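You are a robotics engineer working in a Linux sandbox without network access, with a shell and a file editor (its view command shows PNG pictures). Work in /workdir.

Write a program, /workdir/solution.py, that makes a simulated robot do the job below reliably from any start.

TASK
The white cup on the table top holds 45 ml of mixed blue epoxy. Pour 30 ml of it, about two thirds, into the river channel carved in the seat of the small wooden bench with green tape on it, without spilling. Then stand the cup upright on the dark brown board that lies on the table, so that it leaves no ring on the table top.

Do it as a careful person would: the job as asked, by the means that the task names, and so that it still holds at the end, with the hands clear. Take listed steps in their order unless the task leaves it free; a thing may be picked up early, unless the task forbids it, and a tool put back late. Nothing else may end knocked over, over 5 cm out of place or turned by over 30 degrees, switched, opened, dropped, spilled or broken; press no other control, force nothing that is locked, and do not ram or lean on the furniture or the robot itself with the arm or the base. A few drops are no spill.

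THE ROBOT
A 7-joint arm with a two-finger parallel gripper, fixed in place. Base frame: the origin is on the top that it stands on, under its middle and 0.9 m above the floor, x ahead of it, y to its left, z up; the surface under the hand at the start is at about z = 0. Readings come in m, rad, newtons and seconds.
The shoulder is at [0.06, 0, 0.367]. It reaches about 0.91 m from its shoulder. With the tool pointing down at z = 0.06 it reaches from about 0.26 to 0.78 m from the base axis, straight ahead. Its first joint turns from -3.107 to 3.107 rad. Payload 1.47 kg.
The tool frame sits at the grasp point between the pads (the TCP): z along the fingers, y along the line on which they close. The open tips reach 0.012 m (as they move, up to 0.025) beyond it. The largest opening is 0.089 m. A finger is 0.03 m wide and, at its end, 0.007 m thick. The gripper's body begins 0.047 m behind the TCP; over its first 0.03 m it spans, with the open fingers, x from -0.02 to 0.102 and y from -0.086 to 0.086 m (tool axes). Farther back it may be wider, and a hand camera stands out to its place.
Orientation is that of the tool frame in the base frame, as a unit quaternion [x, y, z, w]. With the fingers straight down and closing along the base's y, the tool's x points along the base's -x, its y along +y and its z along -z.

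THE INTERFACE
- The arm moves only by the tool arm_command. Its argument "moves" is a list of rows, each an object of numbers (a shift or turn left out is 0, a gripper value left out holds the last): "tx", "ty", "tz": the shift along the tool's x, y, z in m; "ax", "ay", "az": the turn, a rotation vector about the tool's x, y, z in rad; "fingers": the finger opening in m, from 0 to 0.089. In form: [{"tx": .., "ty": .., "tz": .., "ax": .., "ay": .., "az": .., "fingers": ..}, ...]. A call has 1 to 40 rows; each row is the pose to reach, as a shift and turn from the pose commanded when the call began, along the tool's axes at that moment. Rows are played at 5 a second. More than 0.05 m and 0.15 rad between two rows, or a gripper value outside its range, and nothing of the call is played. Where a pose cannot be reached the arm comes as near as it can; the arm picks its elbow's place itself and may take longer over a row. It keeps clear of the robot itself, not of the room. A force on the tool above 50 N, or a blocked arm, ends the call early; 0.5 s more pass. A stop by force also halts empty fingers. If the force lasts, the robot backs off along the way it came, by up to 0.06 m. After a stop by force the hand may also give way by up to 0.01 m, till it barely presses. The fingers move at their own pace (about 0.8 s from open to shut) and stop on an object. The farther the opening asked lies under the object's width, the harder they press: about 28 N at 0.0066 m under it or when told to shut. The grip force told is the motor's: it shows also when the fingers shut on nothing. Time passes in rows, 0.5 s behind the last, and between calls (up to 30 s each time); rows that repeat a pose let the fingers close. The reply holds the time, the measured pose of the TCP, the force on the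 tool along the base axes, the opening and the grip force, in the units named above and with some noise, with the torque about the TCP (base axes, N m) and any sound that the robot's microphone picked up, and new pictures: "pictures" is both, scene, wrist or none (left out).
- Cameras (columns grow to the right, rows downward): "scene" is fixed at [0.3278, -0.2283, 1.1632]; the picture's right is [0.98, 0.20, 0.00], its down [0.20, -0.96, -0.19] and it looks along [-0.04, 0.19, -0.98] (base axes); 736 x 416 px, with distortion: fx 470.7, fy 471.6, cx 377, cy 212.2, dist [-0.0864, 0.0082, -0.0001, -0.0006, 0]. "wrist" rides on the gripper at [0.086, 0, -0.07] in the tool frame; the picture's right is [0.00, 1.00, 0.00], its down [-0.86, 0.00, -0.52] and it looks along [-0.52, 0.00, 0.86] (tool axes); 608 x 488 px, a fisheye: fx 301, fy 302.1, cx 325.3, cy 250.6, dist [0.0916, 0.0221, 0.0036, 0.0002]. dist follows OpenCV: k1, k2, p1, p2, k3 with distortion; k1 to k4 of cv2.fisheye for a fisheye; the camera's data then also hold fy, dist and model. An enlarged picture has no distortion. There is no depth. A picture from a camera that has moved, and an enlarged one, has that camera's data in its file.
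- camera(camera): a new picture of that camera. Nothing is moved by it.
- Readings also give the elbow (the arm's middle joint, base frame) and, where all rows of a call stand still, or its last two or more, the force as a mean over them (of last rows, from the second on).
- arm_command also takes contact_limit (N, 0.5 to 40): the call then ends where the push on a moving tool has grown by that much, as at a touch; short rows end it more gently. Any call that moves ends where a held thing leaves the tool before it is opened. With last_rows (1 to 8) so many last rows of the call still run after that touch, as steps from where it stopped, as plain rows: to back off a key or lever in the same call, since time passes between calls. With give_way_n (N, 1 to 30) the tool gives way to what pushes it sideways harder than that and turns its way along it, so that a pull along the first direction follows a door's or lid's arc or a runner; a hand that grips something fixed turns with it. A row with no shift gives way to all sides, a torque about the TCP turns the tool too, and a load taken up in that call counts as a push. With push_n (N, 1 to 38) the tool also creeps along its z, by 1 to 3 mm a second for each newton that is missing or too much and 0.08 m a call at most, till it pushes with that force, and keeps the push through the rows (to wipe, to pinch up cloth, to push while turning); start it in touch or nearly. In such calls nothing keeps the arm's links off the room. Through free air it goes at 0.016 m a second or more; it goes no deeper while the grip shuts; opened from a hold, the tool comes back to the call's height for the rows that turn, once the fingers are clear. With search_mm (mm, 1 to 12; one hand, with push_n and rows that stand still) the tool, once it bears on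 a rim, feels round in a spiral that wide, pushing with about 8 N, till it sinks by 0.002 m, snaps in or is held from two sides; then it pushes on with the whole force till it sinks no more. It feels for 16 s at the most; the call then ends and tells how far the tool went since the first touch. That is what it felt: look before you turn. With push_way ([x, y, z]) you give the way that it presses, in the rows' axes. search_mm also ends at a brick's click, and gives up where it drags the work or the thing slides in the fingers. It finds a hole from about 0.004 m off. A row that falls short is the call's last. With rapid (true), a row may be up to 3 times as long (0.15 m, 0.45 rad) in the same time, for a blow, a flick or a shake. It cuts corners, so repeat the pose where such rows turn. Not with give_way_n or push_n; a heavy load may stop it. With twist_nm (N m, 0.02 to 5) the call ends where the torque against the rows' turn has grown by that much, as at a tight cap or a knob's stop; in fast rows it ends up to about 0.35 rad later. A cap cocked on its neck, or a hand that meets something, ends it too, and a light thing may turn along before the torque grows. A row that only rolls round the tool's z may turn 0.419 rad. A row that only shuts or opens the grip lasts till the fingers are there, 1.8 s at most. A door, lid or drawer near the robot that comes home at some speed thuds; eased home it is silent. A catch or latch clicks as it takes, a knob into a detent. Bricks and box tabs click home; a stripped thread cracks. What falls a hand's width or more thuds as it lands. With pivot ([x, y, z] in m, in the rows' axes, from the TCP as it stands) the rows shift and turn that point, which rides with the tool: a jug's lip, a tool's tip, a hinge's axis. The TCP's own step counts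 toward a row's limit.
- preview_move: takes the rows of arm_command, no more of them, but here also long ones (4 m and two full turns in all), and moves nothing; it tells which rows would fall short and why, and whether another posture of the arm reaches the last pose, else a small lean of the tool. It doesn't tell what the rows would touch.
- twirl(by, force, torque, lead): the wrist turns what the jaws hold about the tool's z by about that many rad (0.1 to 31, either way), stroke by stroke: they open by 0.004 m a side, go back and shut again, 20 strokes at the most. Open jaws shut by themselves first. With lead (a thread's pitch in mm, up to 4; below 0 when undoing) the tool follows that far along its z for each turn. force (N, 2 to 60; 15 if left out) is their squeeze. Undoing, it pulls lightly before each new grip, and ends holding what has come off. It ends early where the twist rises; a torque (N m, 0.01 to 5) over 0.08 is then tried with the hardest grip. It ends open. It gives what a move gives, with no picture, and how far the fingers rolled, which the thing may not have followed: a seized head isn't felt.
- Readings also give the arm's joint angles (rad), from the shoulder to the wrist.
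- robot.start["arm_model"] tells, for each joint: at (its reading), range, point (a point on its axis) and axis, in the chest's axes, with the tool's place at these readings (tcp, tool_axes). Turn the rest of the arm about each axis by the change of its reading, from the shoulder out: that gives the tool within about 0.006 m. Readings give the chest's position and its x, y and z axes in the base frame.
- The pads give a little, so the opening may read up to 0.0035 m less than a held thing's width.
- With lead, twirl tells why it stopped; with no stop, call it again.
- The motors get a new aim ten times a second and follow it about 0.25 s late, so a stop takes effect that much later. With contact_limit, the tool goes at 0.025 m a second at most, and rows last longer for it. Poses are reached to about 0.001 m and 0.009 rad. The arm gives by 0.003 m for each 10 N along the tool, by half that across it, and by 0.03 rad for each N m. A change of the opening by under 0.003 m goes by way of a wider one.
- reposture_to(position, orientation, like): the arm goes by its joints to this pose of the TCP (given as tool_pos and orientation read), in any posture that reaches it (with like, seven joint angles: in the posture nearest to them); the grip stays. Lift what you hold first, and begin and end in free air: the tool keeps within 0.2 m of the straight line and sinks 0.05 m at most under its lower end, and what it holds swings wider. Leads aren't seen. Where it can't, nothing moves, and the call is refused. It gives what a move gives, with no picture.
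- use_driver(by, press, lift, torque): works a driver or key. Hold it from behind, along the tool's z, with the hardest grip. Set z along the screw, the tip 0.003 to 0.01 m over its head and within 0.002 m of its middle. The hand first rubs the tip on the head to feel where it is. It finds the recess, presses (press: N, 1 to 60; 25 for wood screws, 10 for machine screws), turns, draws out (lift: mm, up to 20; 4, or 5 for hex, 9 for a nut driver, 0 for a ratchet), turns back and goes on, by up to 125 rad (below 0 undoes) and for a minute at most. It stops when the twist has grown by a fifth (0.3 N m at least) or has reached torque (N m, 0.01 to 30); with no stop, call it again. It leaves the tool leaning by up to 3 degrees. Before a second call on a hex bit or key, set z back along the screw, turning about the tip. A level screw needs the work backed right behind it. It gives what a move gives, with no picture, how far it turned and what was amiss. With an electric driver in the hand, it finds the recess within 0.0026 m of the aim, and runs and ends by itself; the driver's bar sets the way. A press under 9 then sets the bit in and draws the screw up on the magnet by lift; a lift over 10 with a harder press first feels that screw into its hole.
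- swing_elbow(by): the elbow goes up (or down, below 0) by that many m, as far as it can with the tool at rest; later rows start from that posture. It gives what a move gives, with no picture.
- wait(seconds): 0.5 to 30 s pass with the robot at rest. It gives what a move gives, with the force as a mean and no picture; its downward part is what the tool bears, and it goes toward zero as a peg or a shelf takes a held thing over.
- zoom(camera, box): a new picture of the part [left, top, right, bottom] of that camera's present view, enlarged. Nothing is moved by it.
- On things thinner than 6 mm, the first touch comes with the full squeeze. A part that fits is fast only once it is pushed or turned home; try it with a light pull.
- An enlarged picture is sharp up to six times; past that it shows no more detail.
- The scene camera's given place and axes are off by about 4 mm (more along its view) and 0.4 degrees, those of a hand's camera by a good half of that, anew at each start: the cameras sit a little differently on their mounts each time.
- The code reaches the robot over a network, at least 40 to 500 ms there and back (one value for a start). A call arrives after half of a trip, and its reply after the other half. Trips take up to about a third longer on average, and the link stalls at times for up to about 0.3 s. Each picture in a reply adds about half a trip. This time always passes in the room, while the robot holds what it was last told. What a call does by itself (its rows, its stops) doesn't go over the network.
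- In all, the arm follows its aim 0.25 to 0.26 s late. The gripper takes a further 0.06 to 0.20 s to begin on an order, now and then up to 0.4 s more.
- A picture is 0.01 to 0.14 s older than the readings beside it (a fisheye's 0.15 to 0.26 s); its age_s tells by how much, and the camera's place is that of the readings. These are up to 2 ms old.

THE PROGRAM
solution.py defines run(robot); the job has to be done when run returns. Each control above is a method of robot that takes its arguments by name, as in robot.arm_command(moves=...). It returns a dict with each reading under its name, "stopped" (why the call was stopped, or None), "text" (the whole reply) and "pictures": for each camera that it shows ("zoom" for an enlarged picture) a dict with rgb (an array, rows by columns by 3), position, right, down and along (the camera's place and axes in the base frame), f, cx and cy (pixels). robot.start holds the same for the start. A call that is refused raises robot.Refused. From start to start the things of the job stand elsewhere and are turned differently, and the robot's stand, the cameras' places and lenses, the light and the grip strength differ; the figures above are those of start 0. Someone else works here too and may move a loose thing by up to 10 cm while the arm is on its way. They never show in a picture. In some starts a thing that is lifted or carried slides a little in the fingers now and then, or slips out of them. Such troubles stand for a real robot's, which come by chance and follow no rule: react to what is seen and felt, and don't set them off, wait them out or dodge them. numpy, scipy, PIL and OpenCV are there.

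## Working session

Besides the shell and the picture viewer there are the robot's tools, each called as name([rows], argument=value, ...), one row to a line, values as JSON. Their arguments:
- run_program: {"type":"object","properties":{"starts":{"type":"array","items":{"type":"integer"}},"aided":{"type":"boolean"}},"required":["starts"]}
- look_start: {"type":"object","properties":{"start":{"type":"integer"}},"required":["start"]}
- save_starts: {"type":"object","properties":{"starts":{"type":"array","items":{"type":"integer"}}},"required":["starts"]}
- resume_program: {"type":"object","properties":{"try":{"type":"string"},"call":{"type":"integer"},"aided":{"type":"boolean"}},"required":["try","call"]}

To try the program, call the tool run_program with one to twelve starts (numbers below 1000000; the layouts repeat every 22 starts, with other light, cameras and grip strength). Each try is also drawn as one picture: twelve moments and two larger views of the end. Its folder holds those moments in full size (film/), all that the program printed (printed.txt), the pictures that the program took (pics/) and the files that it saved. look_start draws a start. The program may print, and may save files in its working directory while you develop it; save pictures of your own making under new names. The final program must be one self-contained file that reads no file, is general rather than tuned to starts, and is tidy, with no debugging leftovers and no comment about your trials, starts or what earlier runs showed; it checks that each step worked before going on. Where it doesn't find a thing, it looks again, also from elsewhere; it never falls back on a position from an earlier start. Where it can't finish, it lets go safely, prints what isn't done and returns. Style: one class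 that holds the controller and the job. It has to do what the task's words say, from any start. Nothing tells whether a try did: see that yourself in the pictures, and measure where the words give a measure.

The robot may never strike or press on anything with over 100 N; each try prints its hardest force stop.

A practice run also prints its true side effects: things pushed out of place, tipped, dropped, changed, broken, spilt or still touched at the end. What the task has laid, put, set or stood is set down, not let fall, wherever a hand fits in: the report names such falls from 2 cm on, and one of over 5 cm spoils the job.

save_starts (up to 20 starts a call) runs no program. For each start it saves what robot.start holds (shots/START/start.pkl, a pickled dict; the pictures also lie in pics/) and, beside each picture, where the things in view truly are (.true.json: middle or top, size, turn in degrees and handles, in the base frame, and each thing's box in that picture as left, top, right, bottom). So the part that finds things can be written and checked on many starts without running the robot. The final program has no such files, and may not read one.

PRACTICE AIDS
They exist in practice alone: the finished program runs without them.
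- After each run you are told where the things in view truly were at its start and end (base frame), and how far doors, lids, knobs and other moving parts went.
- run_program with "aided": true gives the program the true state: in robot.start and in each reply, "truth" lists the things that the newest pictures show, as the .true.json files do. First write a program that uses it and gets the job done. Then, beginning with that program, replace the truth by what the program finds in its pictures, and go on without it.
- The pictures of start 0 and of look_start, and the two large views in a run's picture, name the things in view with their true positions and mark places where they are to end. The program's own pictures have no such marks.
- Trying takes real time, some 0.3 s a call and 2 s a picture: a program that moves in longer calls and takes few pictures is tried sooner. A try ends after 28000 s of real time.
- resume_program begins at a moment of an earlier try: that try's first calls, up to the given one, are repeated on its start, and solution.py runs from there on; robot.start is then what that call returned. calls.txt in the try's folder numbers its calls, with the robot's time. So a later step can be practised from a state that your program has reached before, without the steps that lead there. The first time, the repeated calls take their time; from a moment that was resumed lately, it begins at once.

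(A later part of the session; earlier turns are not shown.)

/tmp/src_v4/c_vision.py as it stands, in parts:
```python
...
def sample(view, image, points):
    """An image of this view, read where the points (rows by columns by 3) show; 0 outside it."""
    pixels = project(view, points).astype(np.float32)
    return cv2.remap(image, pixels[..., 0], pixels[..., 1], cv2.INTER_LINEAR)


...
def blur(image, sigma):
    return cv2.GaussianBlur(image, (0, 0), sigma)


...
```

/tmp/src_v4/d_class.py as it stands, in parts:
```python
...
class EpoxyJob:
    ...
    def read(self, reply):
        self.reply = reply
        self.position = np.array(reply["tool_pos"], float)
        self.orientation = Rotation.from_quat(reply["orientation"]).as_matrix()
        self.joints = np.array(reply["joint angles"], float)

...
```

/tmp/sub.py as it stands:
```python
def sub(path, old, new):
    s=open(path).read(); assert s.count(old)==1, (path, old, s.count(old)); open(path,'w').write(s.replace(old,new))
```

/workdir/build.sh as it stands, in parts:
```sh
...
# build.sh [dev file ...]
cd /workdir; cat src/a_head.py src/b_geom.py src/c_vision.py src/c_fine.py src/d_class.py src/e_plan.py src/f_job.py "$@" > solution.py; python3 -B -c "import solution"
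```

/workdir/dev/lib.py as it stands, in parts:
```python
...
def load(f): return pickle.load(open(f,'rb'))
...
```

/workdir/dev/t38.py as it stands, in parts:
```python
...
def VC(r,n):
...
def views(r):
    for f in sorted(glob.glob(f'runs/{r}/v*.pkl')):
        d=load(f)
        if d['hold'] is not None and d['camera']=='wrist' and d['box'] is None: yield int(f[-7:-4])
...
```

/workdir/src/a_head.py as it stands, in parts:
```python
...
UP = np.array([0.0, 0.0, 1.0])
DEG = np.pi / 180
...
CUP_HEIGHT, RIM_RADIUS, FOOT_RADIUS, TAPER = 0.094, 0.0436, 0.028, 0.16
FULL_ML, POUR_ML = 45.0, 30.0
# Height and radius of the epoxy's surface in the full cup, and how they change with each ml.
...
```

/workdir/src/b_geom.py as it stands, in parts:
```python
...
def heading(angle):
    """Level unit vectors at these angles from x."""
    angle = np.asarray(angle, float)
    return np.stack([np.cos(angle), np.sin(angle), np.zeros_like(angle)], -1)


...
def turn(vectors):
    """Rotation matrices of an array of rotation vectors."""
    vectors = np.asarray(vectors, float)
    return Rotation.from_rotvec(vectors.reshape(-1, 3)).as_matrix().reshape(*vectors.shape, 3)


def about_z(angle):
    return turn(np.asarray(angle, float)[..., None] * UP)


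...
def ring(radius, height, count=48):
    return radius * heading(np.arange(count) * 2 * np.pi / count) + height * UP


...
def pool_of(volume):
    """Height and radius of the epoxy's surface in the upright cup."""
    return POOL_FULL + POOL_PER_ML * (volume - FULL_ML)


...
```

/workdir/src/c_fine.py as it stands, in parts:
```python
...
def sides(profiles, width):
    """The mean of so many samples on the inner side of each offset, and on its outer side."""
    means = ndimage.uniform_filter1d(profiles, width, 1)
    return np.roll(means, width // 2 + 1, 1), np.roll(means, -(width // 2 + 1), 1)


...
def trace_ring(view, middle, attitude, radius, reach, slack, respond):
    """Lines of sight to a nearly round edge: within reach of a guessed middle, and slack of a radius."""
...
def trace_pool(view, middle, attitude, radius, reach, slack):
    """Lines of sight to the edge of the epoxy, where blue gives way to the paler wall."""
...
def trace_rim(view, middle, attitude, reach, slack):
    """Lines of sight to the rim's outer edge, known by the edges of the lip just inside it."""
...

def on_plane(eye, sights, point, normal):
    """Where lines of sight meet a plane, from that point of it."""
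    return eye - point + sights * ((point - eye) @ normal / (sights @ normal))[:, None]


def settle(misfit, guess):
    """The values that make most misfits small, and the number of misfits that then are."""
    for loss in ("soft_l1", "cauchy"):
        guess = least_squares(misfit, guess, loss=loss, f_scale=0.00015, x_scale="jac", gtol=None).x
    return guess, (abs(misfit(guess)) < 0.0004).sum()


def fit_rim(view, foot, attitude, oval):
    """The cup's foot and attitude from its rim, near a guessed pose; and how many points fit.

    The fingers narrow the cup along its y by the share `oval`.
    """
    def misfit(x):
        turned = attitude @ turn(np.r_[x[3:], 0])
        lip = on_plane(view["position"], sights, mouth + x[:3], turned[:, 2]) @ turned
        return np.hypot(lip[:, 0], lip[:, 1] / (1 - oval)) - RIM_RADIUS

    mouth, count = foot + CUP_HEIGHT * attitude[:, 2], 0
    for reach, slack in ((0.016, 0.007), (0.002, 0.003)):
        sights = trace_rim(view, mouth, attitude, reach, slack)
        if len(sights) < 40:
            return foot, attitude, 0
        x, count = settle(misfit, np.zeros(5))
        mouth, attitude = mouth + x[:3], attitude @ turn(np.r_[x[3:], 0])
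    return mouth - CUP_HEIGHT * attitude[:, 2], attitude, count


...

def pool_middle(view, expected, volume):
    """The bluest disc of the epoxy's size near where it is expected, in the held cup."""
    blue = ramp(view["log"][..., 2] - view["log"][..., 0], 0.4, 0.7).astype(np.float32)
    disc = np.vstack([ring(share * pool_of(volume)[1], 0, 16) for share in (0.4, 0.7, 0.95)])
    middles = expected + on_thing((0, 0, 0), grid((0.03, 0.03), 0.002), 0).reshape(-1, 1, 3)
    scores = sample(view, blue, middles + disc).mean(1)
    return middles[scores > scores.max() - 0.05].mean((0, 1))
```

View /workdir/out/a.png

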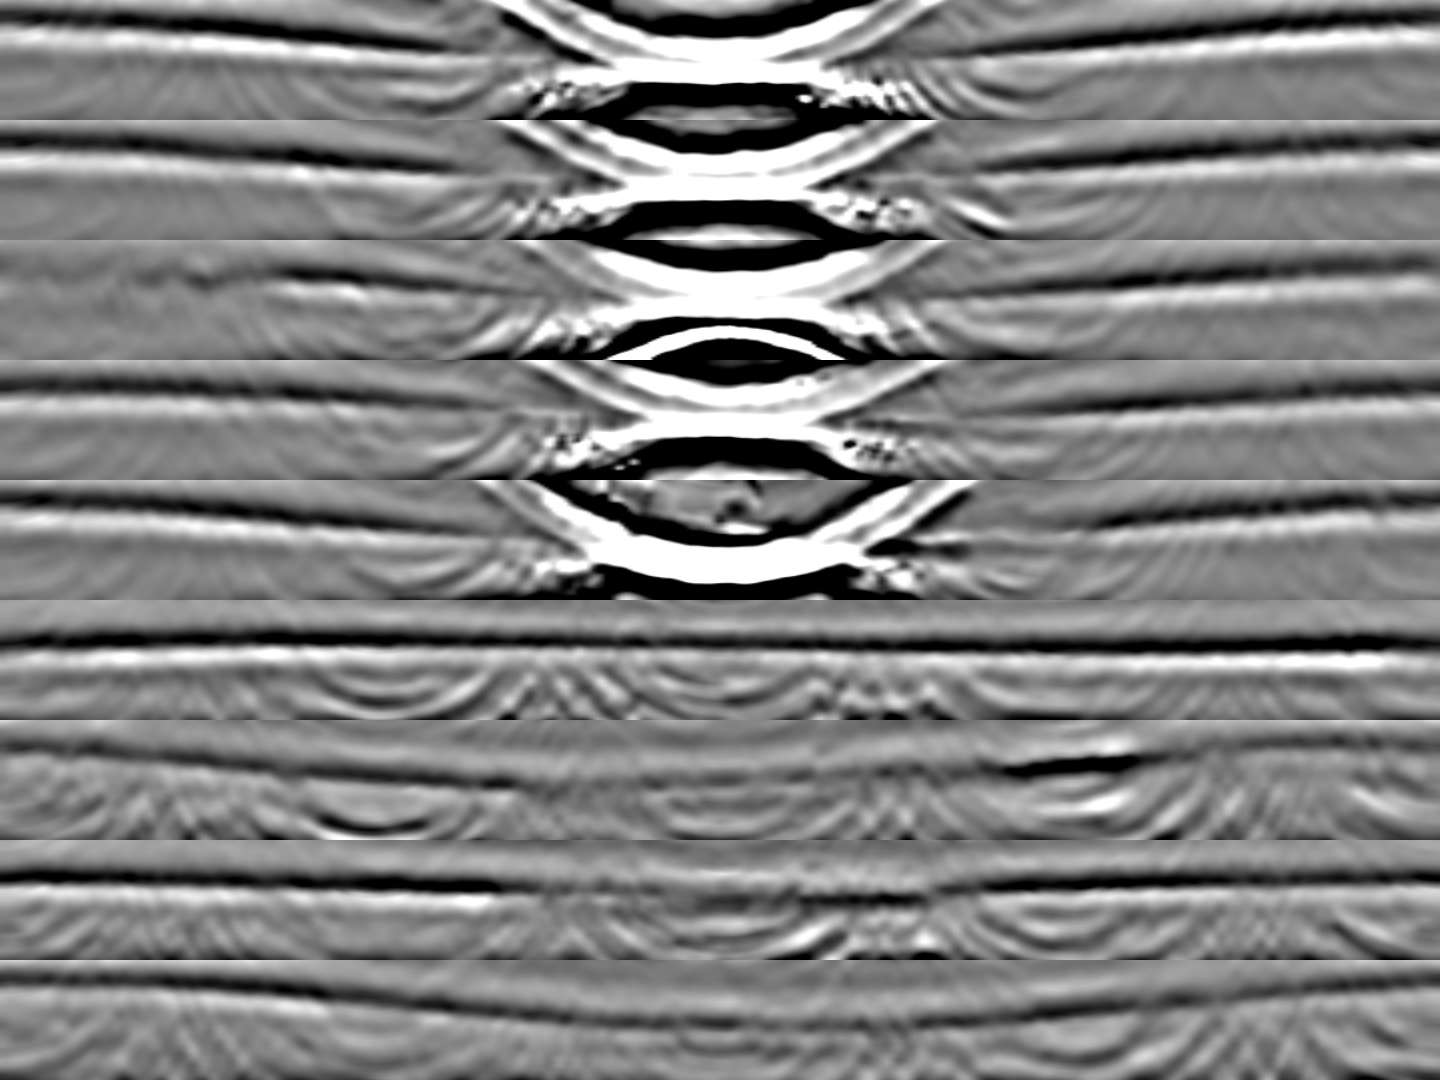

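```bash
cd /workdir; python3 - <<'EOF'
exec(open('/tmp/sub.py').read())
s=open('src/c_fine.py').read()
a=s.index('def fit_rim('); b=s.index('def pool_middle(')
s=s[:a]+'''def through_mouth(eye, sights, mouth, attitude):
    """Which lines of sight pass into the cup, clear of its lip."""
    flat = on_plane(eye, sights.reshape(-1, 3), mouth, attitude[:, 2])
    return (np.linalg.norm(flat, axis=1) < RIM_RADIUS - 0.005).reshape(sights.shape[:-1])


def off_circle(eye, sights, middle, attitude, radius, oval):
    """How far lines of sight miss a circle round the cup, which is narrower along y by `oval`."""
    flat = on_plane(eye, sights, middle, attitude[:, 2]) @ attitude
    return np.hypot(flat[:, 0], flat[:, 1] / (1 - oval)) - radius


def fit_cup(view, foot, attitude, oval):
    """The cup's foot, attitude and ovalness from its rim and its ridge, near a guess; or None.

    The rim alone gives a first pose, from which the faint ridge can be told.
    """
    def misfit(x):
        turned = attitude @ turn(np.r_[x[3:5], 0])
        middle, narrow = mouth + x[:3], oval + x[5:].sum()
        return np.r_[off_circle(eye, rim, middle, turned, RIM_RADIUS, narrow),
                     off_circle(eye, ridge, middle - RIDGE_DEPTH * turned[:, 2], turned, RIDGE_RADIUS, narrow)]

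    eye, mouth, ridge = view["position"], foot + CUP_HEIGHT * attitude[:, 2], np.zeros((0, 3))
    for reach, slack, with_ridge in ((0.018, 0.007, False), (0.002, 0.003, False), (0.002, 0.003, True)):
        rim = trace_rim(view, mouth, attitude, reach, slack)
        if len(rim) < 40:
            return None
        if with_ridge:
            ridge = trace_ridge(view, mouth, attitude)
        x, close = settle(misfit, np.zeros(6 if len(ridge) >= 20 else 5))
        mouth, attitude, oval = mouth + x[:3], attitude @ turn(np.r_[x[3:5], 0]), oval + x[5:].sum()
    global LAST; LAST = close[:len(rim)].sum(), close[len(rim):].sum(), len(ridge), rim, ridge
    return (mouth - CUP_HEIGHT * attitude[:, 2], attitude, oval) if close[:len(rim)].sum() >= 60 else None


def fit_pool(view, foot, attitude, oval, volume):
    """The content of the upright cup from the epoxy's seeming size, and how many points fit."""
    def misfit(x):
        level, radius = pool_of(x[2])
        return off_circle(view["position"], sights, foot + attitude @ np.r_[x[:2], level], attitude, radius, oval)

    level, radius = pool_of(volume)
    sights = trace_pool(view, foot + level * attitude[:, 2], attitude, radius, 0.008, 0.006)
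    sights = sights[through_mouth(view["position"], sights, foot + CUP_HEIGHT * attitude[:, 2], attitude)]
    if len(sights) < 20:
        return volume, 0
    x, close = settle(misfit, np.r_[0, 0, volume])
    return x[2], close.sum()
'''
s=s.replace('''def on_plane(eye''','''def trace_ridge(view, mouth, attitude):
    """Lines of sight to the thin dark line at the ridge inside the cup."""
    light = blur(view["log"], 0.6).mean(-1)

    def respond(across):
        profiles = ndimage.gaussian_filter1d(sample(view, light, across), 0.7, 0, mode="wrap")
        line = np.minimum(*sides(profiles, 9)) - ndimage.gaussian_filter1d(profiles, 1.5)
        return (line.clip(0) / (line.clip(0) + 0.01)
                * through_mouth(view["position"], across - view["position"], mouth, attitude))

    return trace_ring(view, mouth - RIDGE_DEPTH * attitude[:, 2], attitude, RIDGE_RADIUS, 0.005, 0.002, respond)


def on_plane(eye''')
s=s.replace('''    """The values that make most misfits small, and the number of misfits that then are."""''','''    """The values that make most misfits small, and which misfits then are."""''').replace("return guess, (abs(misfit(guess)) < 0.0004).sum()","return guess, abs(misfit(guess)) < 0.0004")
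open('src/c_fine.py','w').write(s)
sub('src/a_head.py','FULL_ML, POUR_ML =','RIDGE_DEPTH, RIDGE_RADIUS = 0.032, 0.0362\nFULL_ML, POUR_ML =')
EOF
cat > dev/t41.py <<'EOF'
exec(open('dev/t38.py').read().split("if __name__")[0])
S=[]
for r,n in [(r[5:],12) for r in sorted(glob.glob('runs/025_*'))]+[('026_start0',12),('022_start1',10),('022_start2',10),('022_start5',10),('022_start3',10),('022_start4',10)]:
    v,d=VC(r,n); att=d['R']@d['hold'][1].T; foot=d['pos']-att@d['hold'][0]
    a=about_z(np.arctan2(-att[0,1],att[1,1])); m=foot+CUP_HEIGHT*UP
    rim=trace_rim(v,m,a,0.008,0.004); x,c=settle(lambda x:off_circle(v['position'],rim,m+x,a,RIM_RADIUS,0),np.zeros(3)); m=m+x
    s=trace_ridge(v,m,a); S.append((v['position'],s,m,a))
def mis(x,S=S): return np.concatenate([off_circle(e,s,m-x[0]*UP,a,x[1],0) for e,s,m,a in S])
x,c=settle(mis,np.array([0.033,0.0365])); print(x*1000,c.sum(),len(c))
for q in S:
    y,c=settle(lambda y:off_circle(q[0],q[1],q[2]-x[0]*UP+q[3]@np.r_[y[:2],0],q[3],x[1]+y[2],0),np.zeros(3)); print(np.round(y*1000,2),c.sum(),len(c))
EOF
python3 dev/t41.py
```

```text
[32.4259 36.7066] 1092 1214
[-0.   0.2  0.1] 82 84
[-0.22  0.15  0.15] 83 83
[-0.29 -0.05 -0.06] 66 69
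[-0.15 -0.17  0.05] 83 84
[-0.07 -0.01 -0.01] 74 74
[0.01 0.03 0.12] 78 83
[-0.2  -0.18  0.06] 80 88
[0.32 0.1  0.19] 120 120
[ 0.21  0.64 -0.49] 79 104
[ 0.12  0.03 -0.01] 92 108
[ 0.13  0.13 -0.05] 118 119
[-0.06  0.09  0.  ] 107 108
[ 0.26  0.05 -0.03] 80 90
```

```bash
cd /workdir; sed -i 's/RIDGE_DEPTH, RIDGE_RADIUS = 0.032, 0.0362/RIDGE_DEPTH, RIDGE_RADIUS = 0.0326, 0.0367/' src/a_head.py
cat > dev/t40.py <<'EOF'
exec(open('dev/t38.py').read().split("if __name__")[0])
def gapf(r,n):
    o=None
    for l in open(f'runs/{r}/log.txt'):
        w=l.split()
        if int(w[0])<=n: o=(float(w[4]),float(w[6]))
    return o
if __name__=='__main__':
  for r in sorted(sum([glob.glob(f'runs/{a}') for a in sys.argv[1:]],[])):
    r=r[5:]; hold=None; E=[]; oval=0; vols=[]; bad=[]
    for n in views(r):
        v,d=VC(r,n); g=gapf(r,n)
        if g[1]<0.4: hold=None; oval=0
        elif oval<0.012: oval=0.025 if g[1]<4 else 0.055
        hold=hold if hold is not None else d['hold']
        att=d['R']@hold[1].T; foot=d['pos']-att@hold[0]; t=d['truth']['mixing cup']
        res=fit_cup(v,foot,att,oval)
        if res is None: bad.append(f'{n}:none'); continue
        f,a,oval=res; hold=(d['pos']-f)@a,a.T@d['R']
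        o=''
        if os.path.exists(f'runs/{r}/v{n+1:03d}.pkl') and load(f'runs/{r}/v{n+1:03d}.pkl')['box'] is not None and a[2,2]>0.999:
            cv,_=VC(r,n+1); vols.append('%.1f/%d'%fit_pool(cv,f,a,oval,d['volume']))
        e=(f+0.047*a[:,2]-t['centre'])@att*1000; te=np.degrees(np.arccos(a[2,2]))-t['tilt']
        E.append(np.r_[e,te,oval*100,LAST[:3]])
        if abs(e).max()>1.8 or abs(te)>1.6: bad.append(f'{n}:{np.round(E[-1],1)}')
    E=np.array(E); print(r,len(E),'mean',np.round(E.mean(0),1),'sd',np.round(E.std(0),1),'min',E[:,5:].min(0),'\n    ',*vols,*['\n    BAD '+b for b in bad],flush=True)
EOF
(python3 dev/t40.py '025_*' '022_*' > /tmp/o1 &  python3 dev/t40.py '023_*' '024_*' '026_start0' > /tmp/o2; wait); cat /tmp/o1 /tmp/o2
```

```text
022_start1 18 mean [  0.4   0.3  -0.8  -0.5   5.8 108.6  78.1  96.8] sd [ 0.4  0.8  0.5  1.7  1.5  9.9 27.6 16.5] min [88. 44. 70.] 
     45.4/118 45.1/119 47.0/120 47.1/120 17.1/105 17.0/120 17.0/120 
    BAD 32:[  0.2   1.2  -1.   -2.5   6.4 108.   56.   70. ] 
    BAD 35:[ 0.4  2.  -1.7 -3.9  4.6 88.  57.  78. ] 
    BAD 40:[ 0.4  1.8 -1.5 -3.7  5.2 88.  57.  98. ] 
    BAD 42:[ 0.6  1.1 -1.3 -4.1  4.9 90.  54.  97. ]
022_start12 7 mean [  1.   -0.6  -1.    0.9   5.1 110.3  69.9  93.1] sd [ 2.4  0.9  0.8  1.5  3.3  7.5 25.9 32.4] min [92. 10. 24.] 
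     46.0/118 46.4/119 47.0/120 
    BAD 25:[  6.9  -2.7  -2.7   4.6   1.5 114.   10.   24. ]
022_start2 18 mean [  0.2   1.3   0.1   0.1   7.2 104.3  61.3  83.3] sd [ 0.5  0.8  0.4  2.8  1.8  6.1 25.9 16.8] min [91. 27. 57.] 
     47.4/116 46.7/120 46.5/120 16.3/117 16.1/118 
    BAD 24:[  0.2   2.1   0.2   4.    7.7 110.   27.   58. ] 
    BAD 26:[ -0.6   2.1  -0.4   3.2   8.1 106.   27.   57. ] 
    BAD 29:[  0.6   2.1  -0.7  -3.1   7.8 104.   45.   78. ] 
    BAD 32:[ 0.2  2.  -0.3 -3.9  7.2 97.  42.  78. ] 
    BAD 35:[ 0.8  2.5 -0.3 -3.9  7.4 91.  45.  84. ] 
    BAD 40:[ 0.3  1.6 -0.2 -4.   7.5 96.  40.  87. ] 
    BAD 42:[-0.1  1.7 -0.  -3.9  7.5 93.  42.  79. ] 
    BAD 51:[  1.5   2.4   0.3   5.5   7.6 102.   31.   57. ] 
    BAD 54:[  0.6   1.9   0.2   3.6   7.7 105.   28.   60. ]
022_start3 18 mean [  1.    0.3  -0.8  -0.4   6.5 101.8  69.7  94.7] sd [ 0.5  0.7  0.5  1.5  1.6  8.5 28.3 17.2] min [83. 32. 63.] 
     44.5/112 44.7/111 46.1/120 46.7/117 15.3/118 15.8/120 15.8/120 
    BAD 29:[ 2.  -0.9 -0.6  2.3  6.7 99.  32.  63. ] 
    BAD 32:[ 1.8  0.1 -1.3 -1.1  7.2 97.  33.  68. ] 
    BAD 35:[ 0.4  2.  -1.3 -3.8  5.8 83.  39.  70. ] 
    BAD 40:[  0.6   1.7  -1.5  -3.5   5.9  87.   45.  101. ] 
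    BAD 42:[  1.2   1.4  -1.4  -3.5   6.3  84.   38.  103. ]
022_start4 18 mean [  0.6  -0.3  -0.5  -0.6   6.5 106.7  65.7  80.8] sd [ 0.4  0.9  0.4  1.4  1.7  5.1 18.3 13.5] min [98. 22. 39.] 
     46.4/106 46.7/110 47.0/117 47.3/108 13.1/100 13.7/119 13.8/117 
    BAD 32:[  0.7  -1.6  -0.7  -3.1   6.5 117.   22.   39. ] 
    BAD 35:[  1.3  -1.4  -1.2  -3.4   6.4 109.   36.   78. ] 
    BAD 40:[  0.6  -1.4  -1.   -3.1   6.6 101.   50.   81. ] 
    BAD 42:[  0.5  -2.5  -0.1  -3.1   6.6 104.   36.   78. ]
022_start5 18 mean [  0.4   0.8  -0.4  -0.7   5.7 107.2  72.3  95.2] sd [ 0.3  0.7  0.3  1.9  1.4  7.1 33.  16.1] min [92. 32. 70.] 
     46.8/109 46.7/101 46.7/120 47.0/119 16.1/107 15.3/119 15.5/120 
    BAD 29:[  0.2   1.5  -0.9  -3.8   5.6 104.   50.   79. ] 
    BAD 32:[  0.1   1.4  -0.6  -3.9   5.8 101.   39.   88. ] 
    BAD 35:[ 0.7  2.  -0.6 -3.9  5.3 95.  39.  93. ] 
    BAD 40:[ 0.7  1.9 -0.4 -3.8  5.6 99.  40.  77. ] 
    BAD 42:[ 0.3  1.7 -0.2 -3.5  5.3 92.  40.  73. ]
025_start0 16 mean [-1.1  0.2  0.5  0.   2.9 99.6 64.9 69.8] sd [ 1.7  0.4  1.4  0.6  2.5  9.8 10.8 11.1] min [79. 50. 55.] 
     46.4/87 46.9/89 46.5/90 47.7/73 47.2/74 47.2/82 
    BAD 19:[ -0.4   0.1   0.1  -1.6   1.8 105.   78.   81. ] 
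    BAD 25:[-4.4  0.8  3.7  0.7  8.5 83.  65.  84. ] 
    BAD 41:[-4.7  0.8  2.7  0.6  7.4 79.  58.  72. ] 
    BAD 53:[-4.7  0.4  3.4  0.4  7.5 80.  57.  74. ]
025_start10 16 mean [  0.1   0.2  -0.4   0.    2.  100.8  59.7  63.5] sd [ 0.3  0.4  0.4  0.4  0.8  8.7 14.  14.7] min [86. 34. 39.] 
     46.6/90 46.5/89 47.3/86 47.3/87
025_start12 16 mean [-0.6  0.2 -0.5  0.3  2.  99.1 58.4 62.1] sd [ 0.4  0.3  0.5  0.4  0.7 10.4 14.6 14. ] min [76. 27. 30.] 
     47.2/87 47.3/86 46.8/92 47.7/87 47.4/86
025_start14 16 mean [ -0.7  -0.2   0.2   0.3   3.  101.   66.1  70.8] sd [ 1.4  0.3  1.4  0.5  2.4  7.7 13.2 13. ] min [84. 48. 50.] 
     47.0/92 47.0/92 47.2/90 48.2/76 
    BAD 26:[-3.5 -0.3  3.   0.9  7.5 84.  63.  78. ] 
    BAD 42:[-3.7 -0.2  2.5  1.3  7.8 89.  62.  80. ] 
    BAD 54:[-3.5  0.1  3.2  0.5  7.6 87.  64.  80. ]
025_start20 16 mean [ -0.1  -0.   -0.4  -0.1   2.5 104.1  62.4  67.9] sd [ 0.3  0.4  0.5  0.4  0.8  8.2 13.9 13.2] min [83. 32. 37.] 
     47.5/86 45.2/91 47.9/89 48.2/86 48.2/87 47.4/87 47.3/85
025_start6 12 mean [ -0.5   0.    0.    0.1   2.1 103.4  52.3  55.5] sd [ 0.8  0.2  0.6  0.3  1.2  7.9 19.9 17.6] min [91. 20. 30.] 
     46.8/79 46.5/82 47.3/81 
    BAD 41:[-2.3 -0.2  1.3  0.   3.9 91.  20.  30. ] 
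    BAD 50:none
025_start8 16 mean [ -0.6  -0.1   0.2   0.3   3.1 110.   70.5  81.6] sd [ 0.6  0.3  0.5  0.2  1.1  3.3 13.4  7.4] min [104.  41.  66.] 
     47.2/87 47.0/88 47.4/95 47.8/97 48.3/86 47.9/88 47.5/89 48.6/86 48.4/86 47.9/88 48.4/86 48.4/86 47.9/87 
    BAD 54:[ -2.    0.3   1.1   0.3   4.3 114.   50.   68. ]
023_start12 64 mean [ -0.8  -0.   -0.2   0.1   5.9 104.8  60.9  65. ] sd [ 0.6  0.4  0.5  0.5  2.1  5.5 16.  14.5] min [92. 35. 37.] 
     47.3/89 47.2/80 47.4/81 47.5/74 47.2/76 47.4/73 47.2/72 47.4/75 47.3/73 47.3/73 48.0/70 46.5/90 46.4/81 46.8/80 47.2/72 46.5/80 46.6/80 46.8/93 46.4/80 46.8/79 47.6/68 47.7/72 48.5/71 46.6/65 46.8/68 47.4/67 45.7/56 46.9/57 
    BAD 68:[-2.1  0.4  0.2  0.9  5.5 99.  53.  60. ]
023_start14 22 mean [-0.4  0.1 -0.7 -0.1  6.1 93.8 54.9 64. ] sd [ 2.1  0.6  2.5  1.9  4.1 17.9 22.7 12.6] min [61.  5. 42.] 
     46.8/87 46.8/81 47.8/80 47.3/78 
    BAD 29:[-4.2  0.6  3.9  1.2 11.8 74.  64.  83. ] 
    BAD 32:[-4.1 -0.   2.9  1.3 12.  65.  43.  48. ] 
    BAD 36:[-3.1  1.7  2.   0.4  6.3 64.  23.  46. ] 
    BAD 41:none 
    BAD 45:none 
    BAD 50:none 
    BAD 53:[ 3.2  0.7 -6.5 -8.2 -7.4 61.   5.  42. ] 
    BAD 55:[ 0.3 -1.8 -2.6 -2.2 11.1 62.   6.  49. ] 
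    BAD 57:[ 6.2 -0.2 -8.1 -1.2 -0.4 68.   9.  48. ]
023_start5 19 mean [-0.9  0.5  0.5  0.2  6.7 98.2 56.3 63. ] sd [ 1.7  0.3  1.5  0.4  2.7 15.7 20.  14. ] min [69. 17. 41.] 
     47.0/86 47.1/77 46.0/76 47.6/74 21.0/68 16.4/67 15.2/73 15.1/73 
    BAD 29:[-3.9  0.4  2.8 -0.  11.3 80.  53.  66. ] 
    BAD 32:none 
    BAD 36:[-2.9  0.3  2.6 -0.8  9.7 69.  27.  44. ] 
    BAD 44:[-4.1  1.3  3.5 -0.4 11.4 78.  35.  44. ] 
    BAD 47:[-4.5  0.2  3.8  0.2 11.1 74.  17.  41. ] 
    BAD 50:[-2.9  0.6  1.7 -0.6  9.1 71.  23.  45. ]
024_start0 13 mean [-0.9  0.1  0.5  0.2  7.5 96.6 54.2 61.9] sd [ 2.   0.6  1.4  0.8  3.7 14.  21.8 20.2] min [69. 25. 33.] 
     46.8/90 46.7/88 46.8/87 47.2/87 
    BAD 25:[-3.9 -0.1  3.   0.3 11.6 88.  52.  80. ] 
    BAD 28:[-0.2  0.8 -0.1  2.6  6.3 85.  25.  34. ] 
    BAD 41:[-5.1  0.9  3.4 -0.  12.8 82.  39.  50. ] 
    BAD 44:none 
    BAD 54:[-4.6  0.1  2.7  0.4 14.3 77.  28.  33. ] 
    BAD 58:none
024_start10 12 mean [-0.2  0.2 -0.5  0.2  4.3 93.5 44.8 47.4] sd [ 0.8  0.3  0.4  0.4  1.8 13.8 24.6 25.4] min [71.  0.  0.] 
     46.3/86 46.9/85 47.3/85 
    BAD 48:none 
    BAD 55:none 
    BAD 58:none 
    BAD 61:none
024_start12 13 mean [  0.4   0.1 -21.7  54.8   4.2  91.8  40.5  44. ] sd [ 3.2  0.7 53.  71.5  1.4 19.3 32.8 35.4] min [60.  0.  0.] 
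     47.2/90 47.3/88 47.2/92 47.2/84 48.2/81 
    BAD 39:[ 10.5  -0.9  90.4 157.2   3.7  60.    0.    0. ] 
    BAD 42:[  3.4  -0.3 -92.3  83.6   3.7  64.    0.    0. ] 
    BAD 45:[ -1.8   1.2 -92.1 158.9   3.7  64.    0.    0. ] 
    BAD 48:[ -0.3   1.4 -93.4 158.5   3.7  81.    0.    0. ] 
    BAD 51:[ -2.9  -0.8 -93.1 153.    3.7  74.    0.    0. ] 
    BAD 55:none 
    BAD 58:none 
    BAD 61:none
024_start14 6 mean [-1.2  0.1  0.7  0.8  6.5 95.3 53.8 66.7] sd [ 1.3  0.4  1.3  1.3  3.6 17.8 24.6 18.3] min [62.  6. 35.] 
     46.9/92 47.0/92 47.6/89 47.8/90 
    BAD 25:[-3.5  0.7  3.1  0.2 11.5 82.  45.  63. ] 
    BAD 28:[-2.5  0.6  1.7  3.6  7.2 62.   6.  35. ]
024_start20 16 mean [ -0.5  -0.4   0.1   0.2   5.4 106.7  62.4  70.6] sd [0.5 0.4 0.4 0.4 1.7 5.1 9.6 7.7] min [97. 47. 54.] 
     47.1/90 47.1/76 48.0/93 47.4/84 47.4/87 47.2/84 47.4/84 48.7/78 48.4/89 47.6/77
024_start6 8 mean [-1.   0.2  0.   0.2  4.3 99.1 52.6 55.2] sd [ 0.7  0.2  0.4  0.2  2.   5.  17.1 15.2] min [90. 22. 28.] 
     46.5/79 47.0/79 
    BAD 39:none 
    BAD 42:none 
    BAD 45:none
024_start8 7 mean [ -0.4  -0.3   0.    0.4   5.4 108.7  67.7  78.7] sd [ 0.5  0.3  0.4  0.4  2.7  3.7 12.8 10.7] min [102.  40.  55.] 
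     47.0/84 46.8/81 47.5/91 48.4/91 48.7/77
026_start0 16 mean [  5.3  -0.4  -0.8   7.    2.8 100.9  71.3  84.5] sd [10.   0.3  4.6 13.5  1.3  7.5 47.  45.2] min [85.  0.  6.] 
     46.8/119 46.6/118 47.2/120 47.0/120 47.0/120 47.1/117 47.8/118 48.3/120 48.5/110 48.2/113 
    BAD 41:[ -2.3  -0.2   2.1  -0.1   5.2 101.   44.   91. ] 
    BAD 51:[ 22.8  -1.    9.2  34.6   2.5 101.    1.    6. ] 
    BAD 54:[ 22.6  -0.4  -8.7   5.4   2.5 107.    0.   10. ] 
    BAD 57:[ 21.3  -0.3  -9.9  34.5   2.5 101.    3.    7. ] 
    BAD 60:[ 23.7  -0.9  -8.9  35.5   2.5 114.    1.   10. ]<string>:718: RuntimeWarning: invalid value encountered in cast
```

```bash
cd /workdir; cat > dev/t41.py <<'EOF'
exec(open('dev/t38.py').read().split("if __name__")[0])
ims=[]
for r,n0,ns in (('025_start0',22,(22,25)),('025_start14',22,(26,)),('025_start12',22,(22,25)),('023_start5',26,(26,29,32,36)),('022_start5',26,(26,29,35))):
  v,d=VC(r,n0); att=d['R']@d['hold'][1].T; foot=d['pos']-att@d['hold'][0]
  f,a,oval=fit_cup(v,foot,att,0.025); hold=(d['pos']-f)@a,a.T@d['R']
  for n in ns:
    v,d=VC(r,n); a=d['R']@hold[1].T; f=d['pos']-a@hold[0]; m=f+CUP_HEIGHT*a[:,2]
    ang=np.arange(-180,180)*DEG; off=np.arange(-50,50)*0.0001
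    P=m-RIDGE_DEPTH*a[:,2]+((heading(ang)*(1,1-oval,1))@a.T)[:,None]*(RIDGE_RADIUS+off)[None,:,None]
    p=ndimage.gaussian_filter1d(sample(v,blur(v['log'],0.6).mean(-1),P),1,0); p=p-ndimage.uniform_filter1d(p,61,1)
    im=cv2.resize((128+p.T[::-1]*1200).clip(0,255).astype(np.uint8),None,fx=4,fy=1); im[49,::10]=255; cv2.putText(im,f'{r}:{n}',(640,20),0,0.5,255,1); ims.append(im)
cv2.imwrite('out/a.png',np.vstack(ims))
EOF
python3 dev/t41.py
```

```text
(no output)
```

View /workdir/out/a.png

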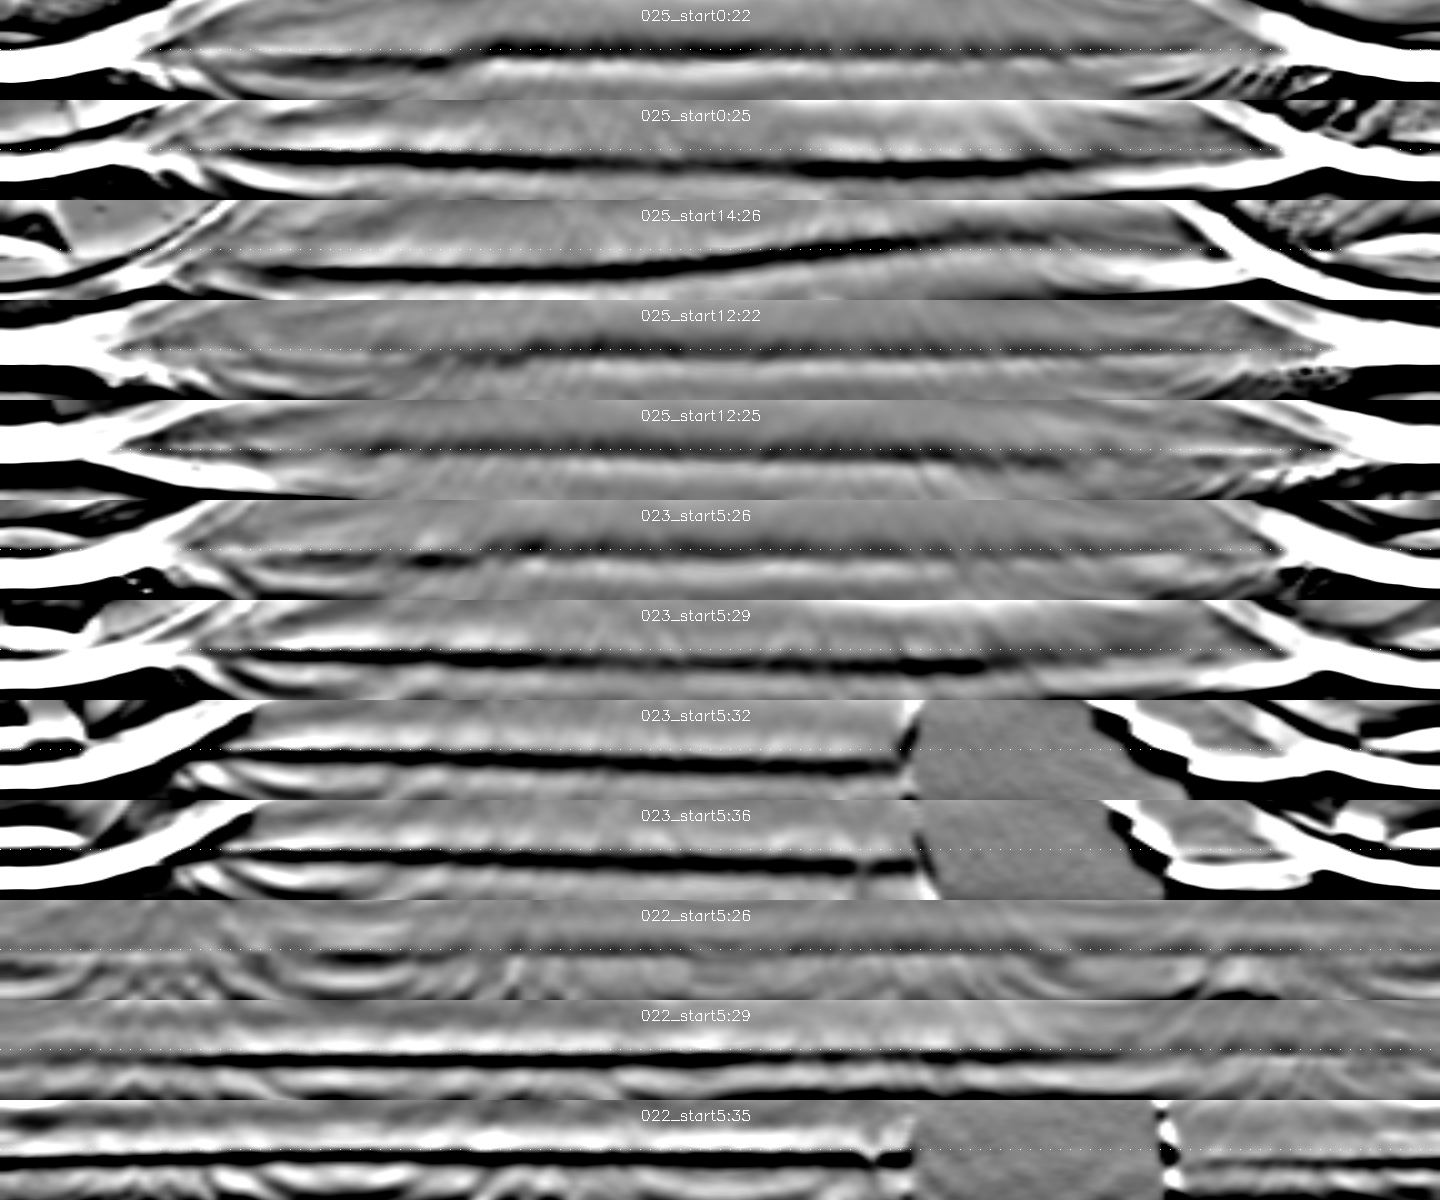

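```bash
cd /workdir; python3 - <<'EOF'
exec(open('/tmp/sub.py').read())
sub('src/c_fine.py','''    """Lines of sight to the thin dark line at the ridge inside the cup."""''','''    """Lines of sight to the ridge inside the cup: a pale line beside a dark one, in either order."""''')
sub('src/c_fine.py','''        line = np.minimum(*sides(profiles, 9)) - ndimage.gaussian_filter1d(profiles, 1.5)
        return (line.clip(0) / (line.clip(0) + 0.01)
                * through''','''        crest = abs(ndimage.gaussian_filter1d(profiles, 6, order=3, truncate=5))
        return (crest / (crest + 0.00005)
                * through''')
sub('src/a_head.py','0.0326, 0.0367','0.0335, 0.0364')
EOF
cat > dev/t42.py <<'EOF'
exec(open('dev/t38.py').read().split("if __name__")[0])
S=[]
for r,n in [(r[5:],12) for r in sorted(glob.glob('runs/025_*'))]+[('026_start0',12),('022_start1',10),('022_start2',10),('022_start5',10),('022_start3',10),('022_start4',10)]:
    v,d=VC(r,n); att=d['R']@d['hold'][1].T; foot=d['pos']-att@d['hold'][0]
    a=about_z(np.arctan2(-att[0,1],att[1,1])); m=foot+CUP_HEIGHT*UP
    rim=trace_rim(v,m,a,0.008,0.004); x,c=settle(lambda x:off_circle(v['position'],rim,m+x,a,RIM_RADIUS,0),np.zeros(3)); m=m+x
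    s=trace_ridge(v,m,a); S.append((v['position'],s,m,a))
def mis(x,S=S): return np.concatenate([off_circle(e,s,m-x[0]*UP,a,x[1],0) for e,s,m,a in S])
x,c=settle(mis,np.array([0.033,0.0365])); print(x*1000,c.sum(),len(c))
for q in S:
    y,c=settle(lambda y:off_circle(q[0],q[1],q[2]-x[0]*UP+q[3]@np.r_[y[:2],0],q[3],x[1]+y[2],0),np.zeros(3)); print(np.round(y*1000,2),c.sum(),len(c))
EOF
python3 dev/t42.py
```

```text
[33.1154 36.2321] 1022 1525
[ 2.35  0.01 -2.01] 49 119
[ 1.41  0.35 -1.21] 54 116
[ 1.91 -0.78 -2.31] 47 110
[ 1.59 -0.19 -1.38] 55 119
[ 1.42 -0.06 -1.21] 48 115
[ 2.78  0.03 -2.3 ] 45 118
[ 1.53 -0.59 -1.52] 61 120
[0.3  0.11 0.17] 120 120
[-0.8   0.19  0.56] 90 120
[-0.02  0.    0.09] 107 120
[0.02 0.11 0.02] 116 120
[-0.14  0.06  0.01] 112 115
[ 0.15  0.2  -0.12] 82 113
```

```bash
cd /workdir; python3 - <<'EOF'
exec(open('/tmp/sub.py').read())
sub('src/c_fine.py','''def through_mouth(eye, sights, mouth, attitude):
    """Which lines of sight pass into the cup, clear of its lip."""''','''def through_mouth(eye, sights, mouth, attitude, margin):
    """Which lines of sight pass into the cup, by this margin inside its rim."""''')
sub('src/c_fine.py','RIM_RADIUS - 0.005)','RIM_RADIUS - margin)')
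sub('src/c_fine.py','''        return (crest / (crest + 0.00005)
                * through_mouth(view["position"], across - view["position"], mouth, attitude))''','''        return crest / (crest + 0.00005) * in_sight[:, None]''')
sub('src/c_fine.py','''    light = blur(view["log"], 0.6).mean(-1)

    def respond(across):
        profiles''','''    light, middle = blur(view["log"], 0.6).mean(-1), mouth - RIDGE_DEPTH * attitude[:, 2]
    sights = middle + ring(RIDGE_RADIUS, 0, 120) @ attitude.T - view["position"]
    in_sight = through_mouth(view["position"], sights, mouth, attitude, 0.011)

    def respond(across):
        profiles''')
sub('src/c_fine.py','mouth - RIDGE_DEPTH * attitude[:, 2], attitude, RIDGE_RADIUS, 0.005','middle, attitude, RIDGE_RADIUS, 0.005')
sub('src/c_fine.py','CUP_HEIGHT * attitude[:, 2], attitude)]','CUP_HEIGHT * attitude[:, 2], attitude, 0.0045)]')
sub('src/c_fine.py','''    flat = on_plane(eye, sights.reshape(-1, 3), mouth, attitude[:, 2])
    return (np.linalg.norm(flat, axis=1) < RIM_RADIUS - margin).reshape(sights.shape[:-1])''','''    return np.linalg.norm(on_plane(eye, sights, mouth, attitude[:, 2]), axis=1) < RIM_RADIUS - margin''')
EOF
python3 dev/t42.py
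```

```text
[33.2381 36.3046] 1039 1177
[ 0.16  0.22 -0.01] 67 67
[-0.03  0.13 -0.  ] 67 67
[-0.39  0.01 -0.01] 50 63
[-0.07 -0.14  0.04] 69 69
[-0.09 -0.03  0.03] 66 68
[ 0.21  0.03 -0.03] 65 65
[-0.26 -0.21  0.08] 70 70
[0.32 0.11 0.14] 120 120
[-0.8   0.19  0.53] 90 120
[-0.01  0.01  0.05] 107 120
[ 0.02  0.11 -0.01] 116 120
[-0.14  0.06 -0.03] 112 115
[ 0.15  0.2  -0.15] 82 113
```

```bash
cd /workdir; sed -i 's/0.0335, 0.0364/0.0332, 0.0363/' src/a_head.py
(python3 dev/t40.py '025_*' '022_*' > /tmp/o1 &  python3 dev/t40.py '023_*' '024_*' '026_start0' > /tmp/o2; wait); cat /tmp/o1 /tmp/o2 | grep -v '/'
```

```text
022_start1 18 mean [  0.4  -0.   -0.6   0.4   6.  105.   89.9 115.3] sd [ 0.4  0.6  0.4  1.1  1.7 17.7 25.9  6.7] min [65. 26. 99.] 
    BAD 29:[  0.3  -1.2  -0.6   2.3   6.4 118.   74.  120. ] 
    BAD 40:[  1.2   1.4  -0.9  -3.    6.1  87.   26.  101. ] 
    BAD 51:[  0.3   0.5  -1.2   1.8   4.5  76.   96.  116. ]
022_start12 7 mean [  1.1  -0.8  -0.9   1.5   5.  110.3  82.3 109.4] sd [ 2.1  1.6  0.7  2.4  3.3  7.9 30.8 14.3] min [92. 13. 76.] 
    BAD 10:[  0.8  -0.   -0.4   1.8   0.   92.  115.  118. ] 
    BAD 25:[  6.1  -4.8  -2.5   7.2  -0.2 118.   13.   76. ]
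022_start2 18 mean [  0.1   0.5   0.2   0.1   7.3 104.2  82.9 116.2] sd [ 0.4  0.3  0.4  0.5  1.7  7.  13.4  5.5] min [ 90.  54. 103.] 
022_start3 18 mean [  0.6  -0.   -0.7  -0.    6.8 101.9  87.7 113.7] sd [ 0.4  0.3  0.4  0.6  1.6 11.1 15.4  6.6] min [74. 66. 97.] 
022_start4 18 mean [  0.6  -0.4  -0.5  -0.8   6.3 107.2  82.9 113.1] sd [ 0.4  1.6  0.4  3.5  2.1  4.3 21.8  9.3] min [99. 13. 85.] 
    BAD 32:[  1.7  -6.8   0.2 -15.1   1.5 113.   13.  101. ] 
    BAD 35:[  0.6  -0.9  -1.3  -2.5   6.8 106.   69.   85. ]
022_start5 18 mean [  0.4   0.3  -0.3   0.2   5.7 106.3  95.3 114.5] sd [ 0.3  0.3  0.4  0.5  1.4  7.7 18.5  6.1] min [ 92.  68. 101.] 
025_start0 16 mean [ -1.1   0.1   0.5   0.1   2.9 100.1  59.6  60.7] sd [ 1.3  0.3  1.   0.5  1.7 11.5  5.7  5.2] min [72. 52. 52.] 
    BAD 19:[ -0.9   0.1   0.8  -1.6   2.7 103.   68.   68. ] 
    BAD 41:[-4.5  0.7  2.6  0.5  7.3 72.  56.  58. ] 
    BAD 53:[-4.3  0.4  3.1  0.4  7.  78.  56.  57. ]
025_start10 16 mean [ -0.5   0.2  -0.    0.1   2.6 100.   52.6  55.4] sd [ 0.3  0.4  0.4  0.3  0.7 10.3 10.6 10.1] min [77. 34. 36.] 
025_start12 16 mean [-1.1  0.2 -0.2  0.5  2.7 99.9 53.7 57.9] sd [0.4 0.3 0.5 0.4 0.6 9.7 5.9 6. ] min [83. 44. 47.] 
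025_start14 16 mean [ -0.8  -0.2   0.4   0.4   3.2 100.   61.1  63. ] sd [1.1 0.3 1.1 0.4 2.  8.8 4.1 2.8] min [81. 54. 59.] 
    BAD 26:[-3.  -0.4  2.6  0.8  7.  81.  59.  62. ] 
    BAD 42:[-3.2 -0.3  2.   1.3  7.1 86.  58.  63. ] 
    BAD 54:[-3.1  0.   2.9  0.4  7.1 85.  62.  63. ]
025_start20 16 mean [ -0.4  -0.1  -0.    0.1   3.  104.2  59.9  62.9] sd [ 0.4  0.4  0.5  0.3  0.9 10.2  6.   5.7] min [77. 49. 51.] 
025_start6 12 mean [ -0.9   0.    0.3   0.2   2.6 103.1  51.   54.8] sd [ 0.7  0.2  0.5  0.4  1.   7.9 12.9  8.4] min [89. 20. 38.] 
    BAD 41:[-2.2 -0.1  1.1 -0.   3.6 89.  20.  38. ] 
    BAD 50:none
025_start8 16 mean [ -0.9  -0.1   0.4   0.6   3.5 109.9  65.2  67.4] sd [0.4 0.3 0.4 0.2 1.  3.8 5.1 1.6] min [104.  51.  64.] 
    BAD 54:[ -1.9   0.4   1.    0.4   4.1 117.   59.   66. ]
023_start12 64 mean [ -1.2  -0.1   0.1   0.2   6.4 103.5  57.1  61.2] sd [0.5 0.4 0.5 0.6 2.  7.3 5.4 3.4] min [80. 40. 54.] 
    BAD 24:[-1.9  0.1  0.8  0.2  5.9 98.  60.  62. ] 
    BAD 26:[ -2.1   0.1   1.    0.3   5.9 103.   59.   62. ] 
    BAD 54:[ -1.9  -0.2   0.2  -0.7   6.  105.   55.   64. ] 
    BAD 57:[ -1.9  -0.2   0.3  -0.6   6.  105.   60.   65. ] 
    BAD 65:[ -2.3  -1.6   0.1   0.4   5.9 106.   53.   61. ] 
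    BAD 68:[ -2.4   0.3   0.6   1.    6.  105.   54.   61. ] 
    BAD 169:[ -1.8  -0.1   0.4  -0.1   7.2 101.   54.   61. ] 
    BAD 246:[ -2.2   0.5   0.7   0.6   6.5 103.   57.   61. ] 
    BAD 275:[-0.8  0.9  0.4  1.7  9.1 84.  53.  58. ]
023_start14 20 mean [-1.1  0.2  0.1  0.1  7.  98.9 54.8 57.7] sd [ 0.9  0.3  0.7  1.1  2.  13.6 10.   6.4] min [65. 31. 49.] 
    BAD 32:[-3.7  0.   2.2 -0.3 10.  96.  31.  57. ] 
    BAD 41:none 
    BAD 45:none 
    BAD 50:none 
    BAD 53:[-2.9  1.   1.  -4.2  4.6 65.  32.  59. ] 
    BAD 55:none 
    BAD 57:none
023_start5 20 mean [ -0.6   0.5   0.1   0.1   6.1 100.6  58.3  62. ] sd [ 0.9  0.3  0.8  0.5  1.6 13.8 11.6  5.2] min [63. 24. 46.] 
    BAD 32:[-4.   0.1  2.9  0.5 10.7 88.  24.  51. ] 
    BAD 36:[-2.1  1.2  1.4 -0.1  5.  63.  28.  46. ]
024_start0 14 mean [-0.6  0.2  0.2  0.1  7.4 99.1 58.4 61.2] sd [ 1.   0.4  0.6  0.4  2.7 11.  10.1  5.2] min [78. 31. 52.] 
    BAD 54:[-3.8 -0.   1.8  0.1 12.7 78.  31.  55. ] 
    BAD 58:none
024_start10 12 mean [-0.6  0.4 -0.2  0.3  4.9 90.6 40.6 42. ] sd [ 0.7  0.4  0.4  0.4  1.8 17.2 21.9 21.8] min [61.  0.  0.] 
    BAD 45:none 
    BAD 48:none 
    BAD 58:none 
    BAD 61:none
024_start12 12 mean [10.3  0.3 -8.4 27.4  4.8 96.1 38.6 44.8] sd [15.8  0.4 26.6 40.   1.5 16.9 27.5 25.7] min [65.  0.  8.] 
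    BAD 39:[36.5  0.8 45.4 93.2  4.3 75.   0.   8. ] 
    BAD 42:[ 31.2   0.6 -49.3  45.    4.3  65.    0.    9. ] 
    BAD 45:[ 32.1   0.5 -48.4  93.3   4.3  77.    0.    8. ] 
    BAD 48:[ 30.3   1.2 -49.7  93.6   4.3  77.    0.    9. ] 
    BAD 51:none 
    BAD 55:none 
    BAD 58:none 
    BAD 61:none
024_start14 6 mean [ -0.6  -0.    0.1   0.2   6.1 102.5  65.8  67.8] sd [ 0.2  0.3  0.3  0.2  2.8 10.1  3.6  0.4] min [81. 58. 67.] 
024_start20 16 mean [ -0.9  -0.4   0.4   0.3   6.  106.6  59.4  64.8] sd [0.5 0.4 0.5 0.3 1.7 5.5 5.5 3.8] min [91. 44. 55.] 
    BAD 38:[ -1.8  -0.5   0.5  -0.    7.2 111.   57.   66. ] 
    BAD 56:[-1.9 -0.6  0.7  0.3  5.8 91.  44.  55. ]
024_start6 8 mean [-1.4  0.2  0.3  0.3  4.8 97.8 49.1 52. ] sd [ 0.6  0.2  0.3  0.2  1.9  6.  13.5  8.7] min [90. 18. 36.] 
    BAD 22:[ -2.1   0.    0.7   0.4   5.3 105.   52.   53. ] 
    BAD 28:[-1.8  0.1  0.8  0.4  5.2 99.  50.  53. ] 
    BAD 35:[-1.9  0.2 -0.   0.4  6.2 92.  46.  47. ] 
    BAD 39:none 
    BAD 42:none 
    BAD 45:none
024_start8 7 mean [ -0.8  -0.3   0.3   0.8   5.8 108.7  64.1  66. ] sd [0.6 0.3 0.3 0.5 2.6 4.8 5.3 2.7] min [99. 53. 62.] 
    BAD 28:[ -1.9  -0.    0.8   0.6   6.8 107.   62.   64. ]
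026_start0 16 mean [ -0.2  -0.2   0.4   0.1   2.5 101.9  94.9 106.2] sd [ 0.4  0.2  0.5  0.4  0.9  6.6 29.2 21.1] min [89. 41. 70.] 
```

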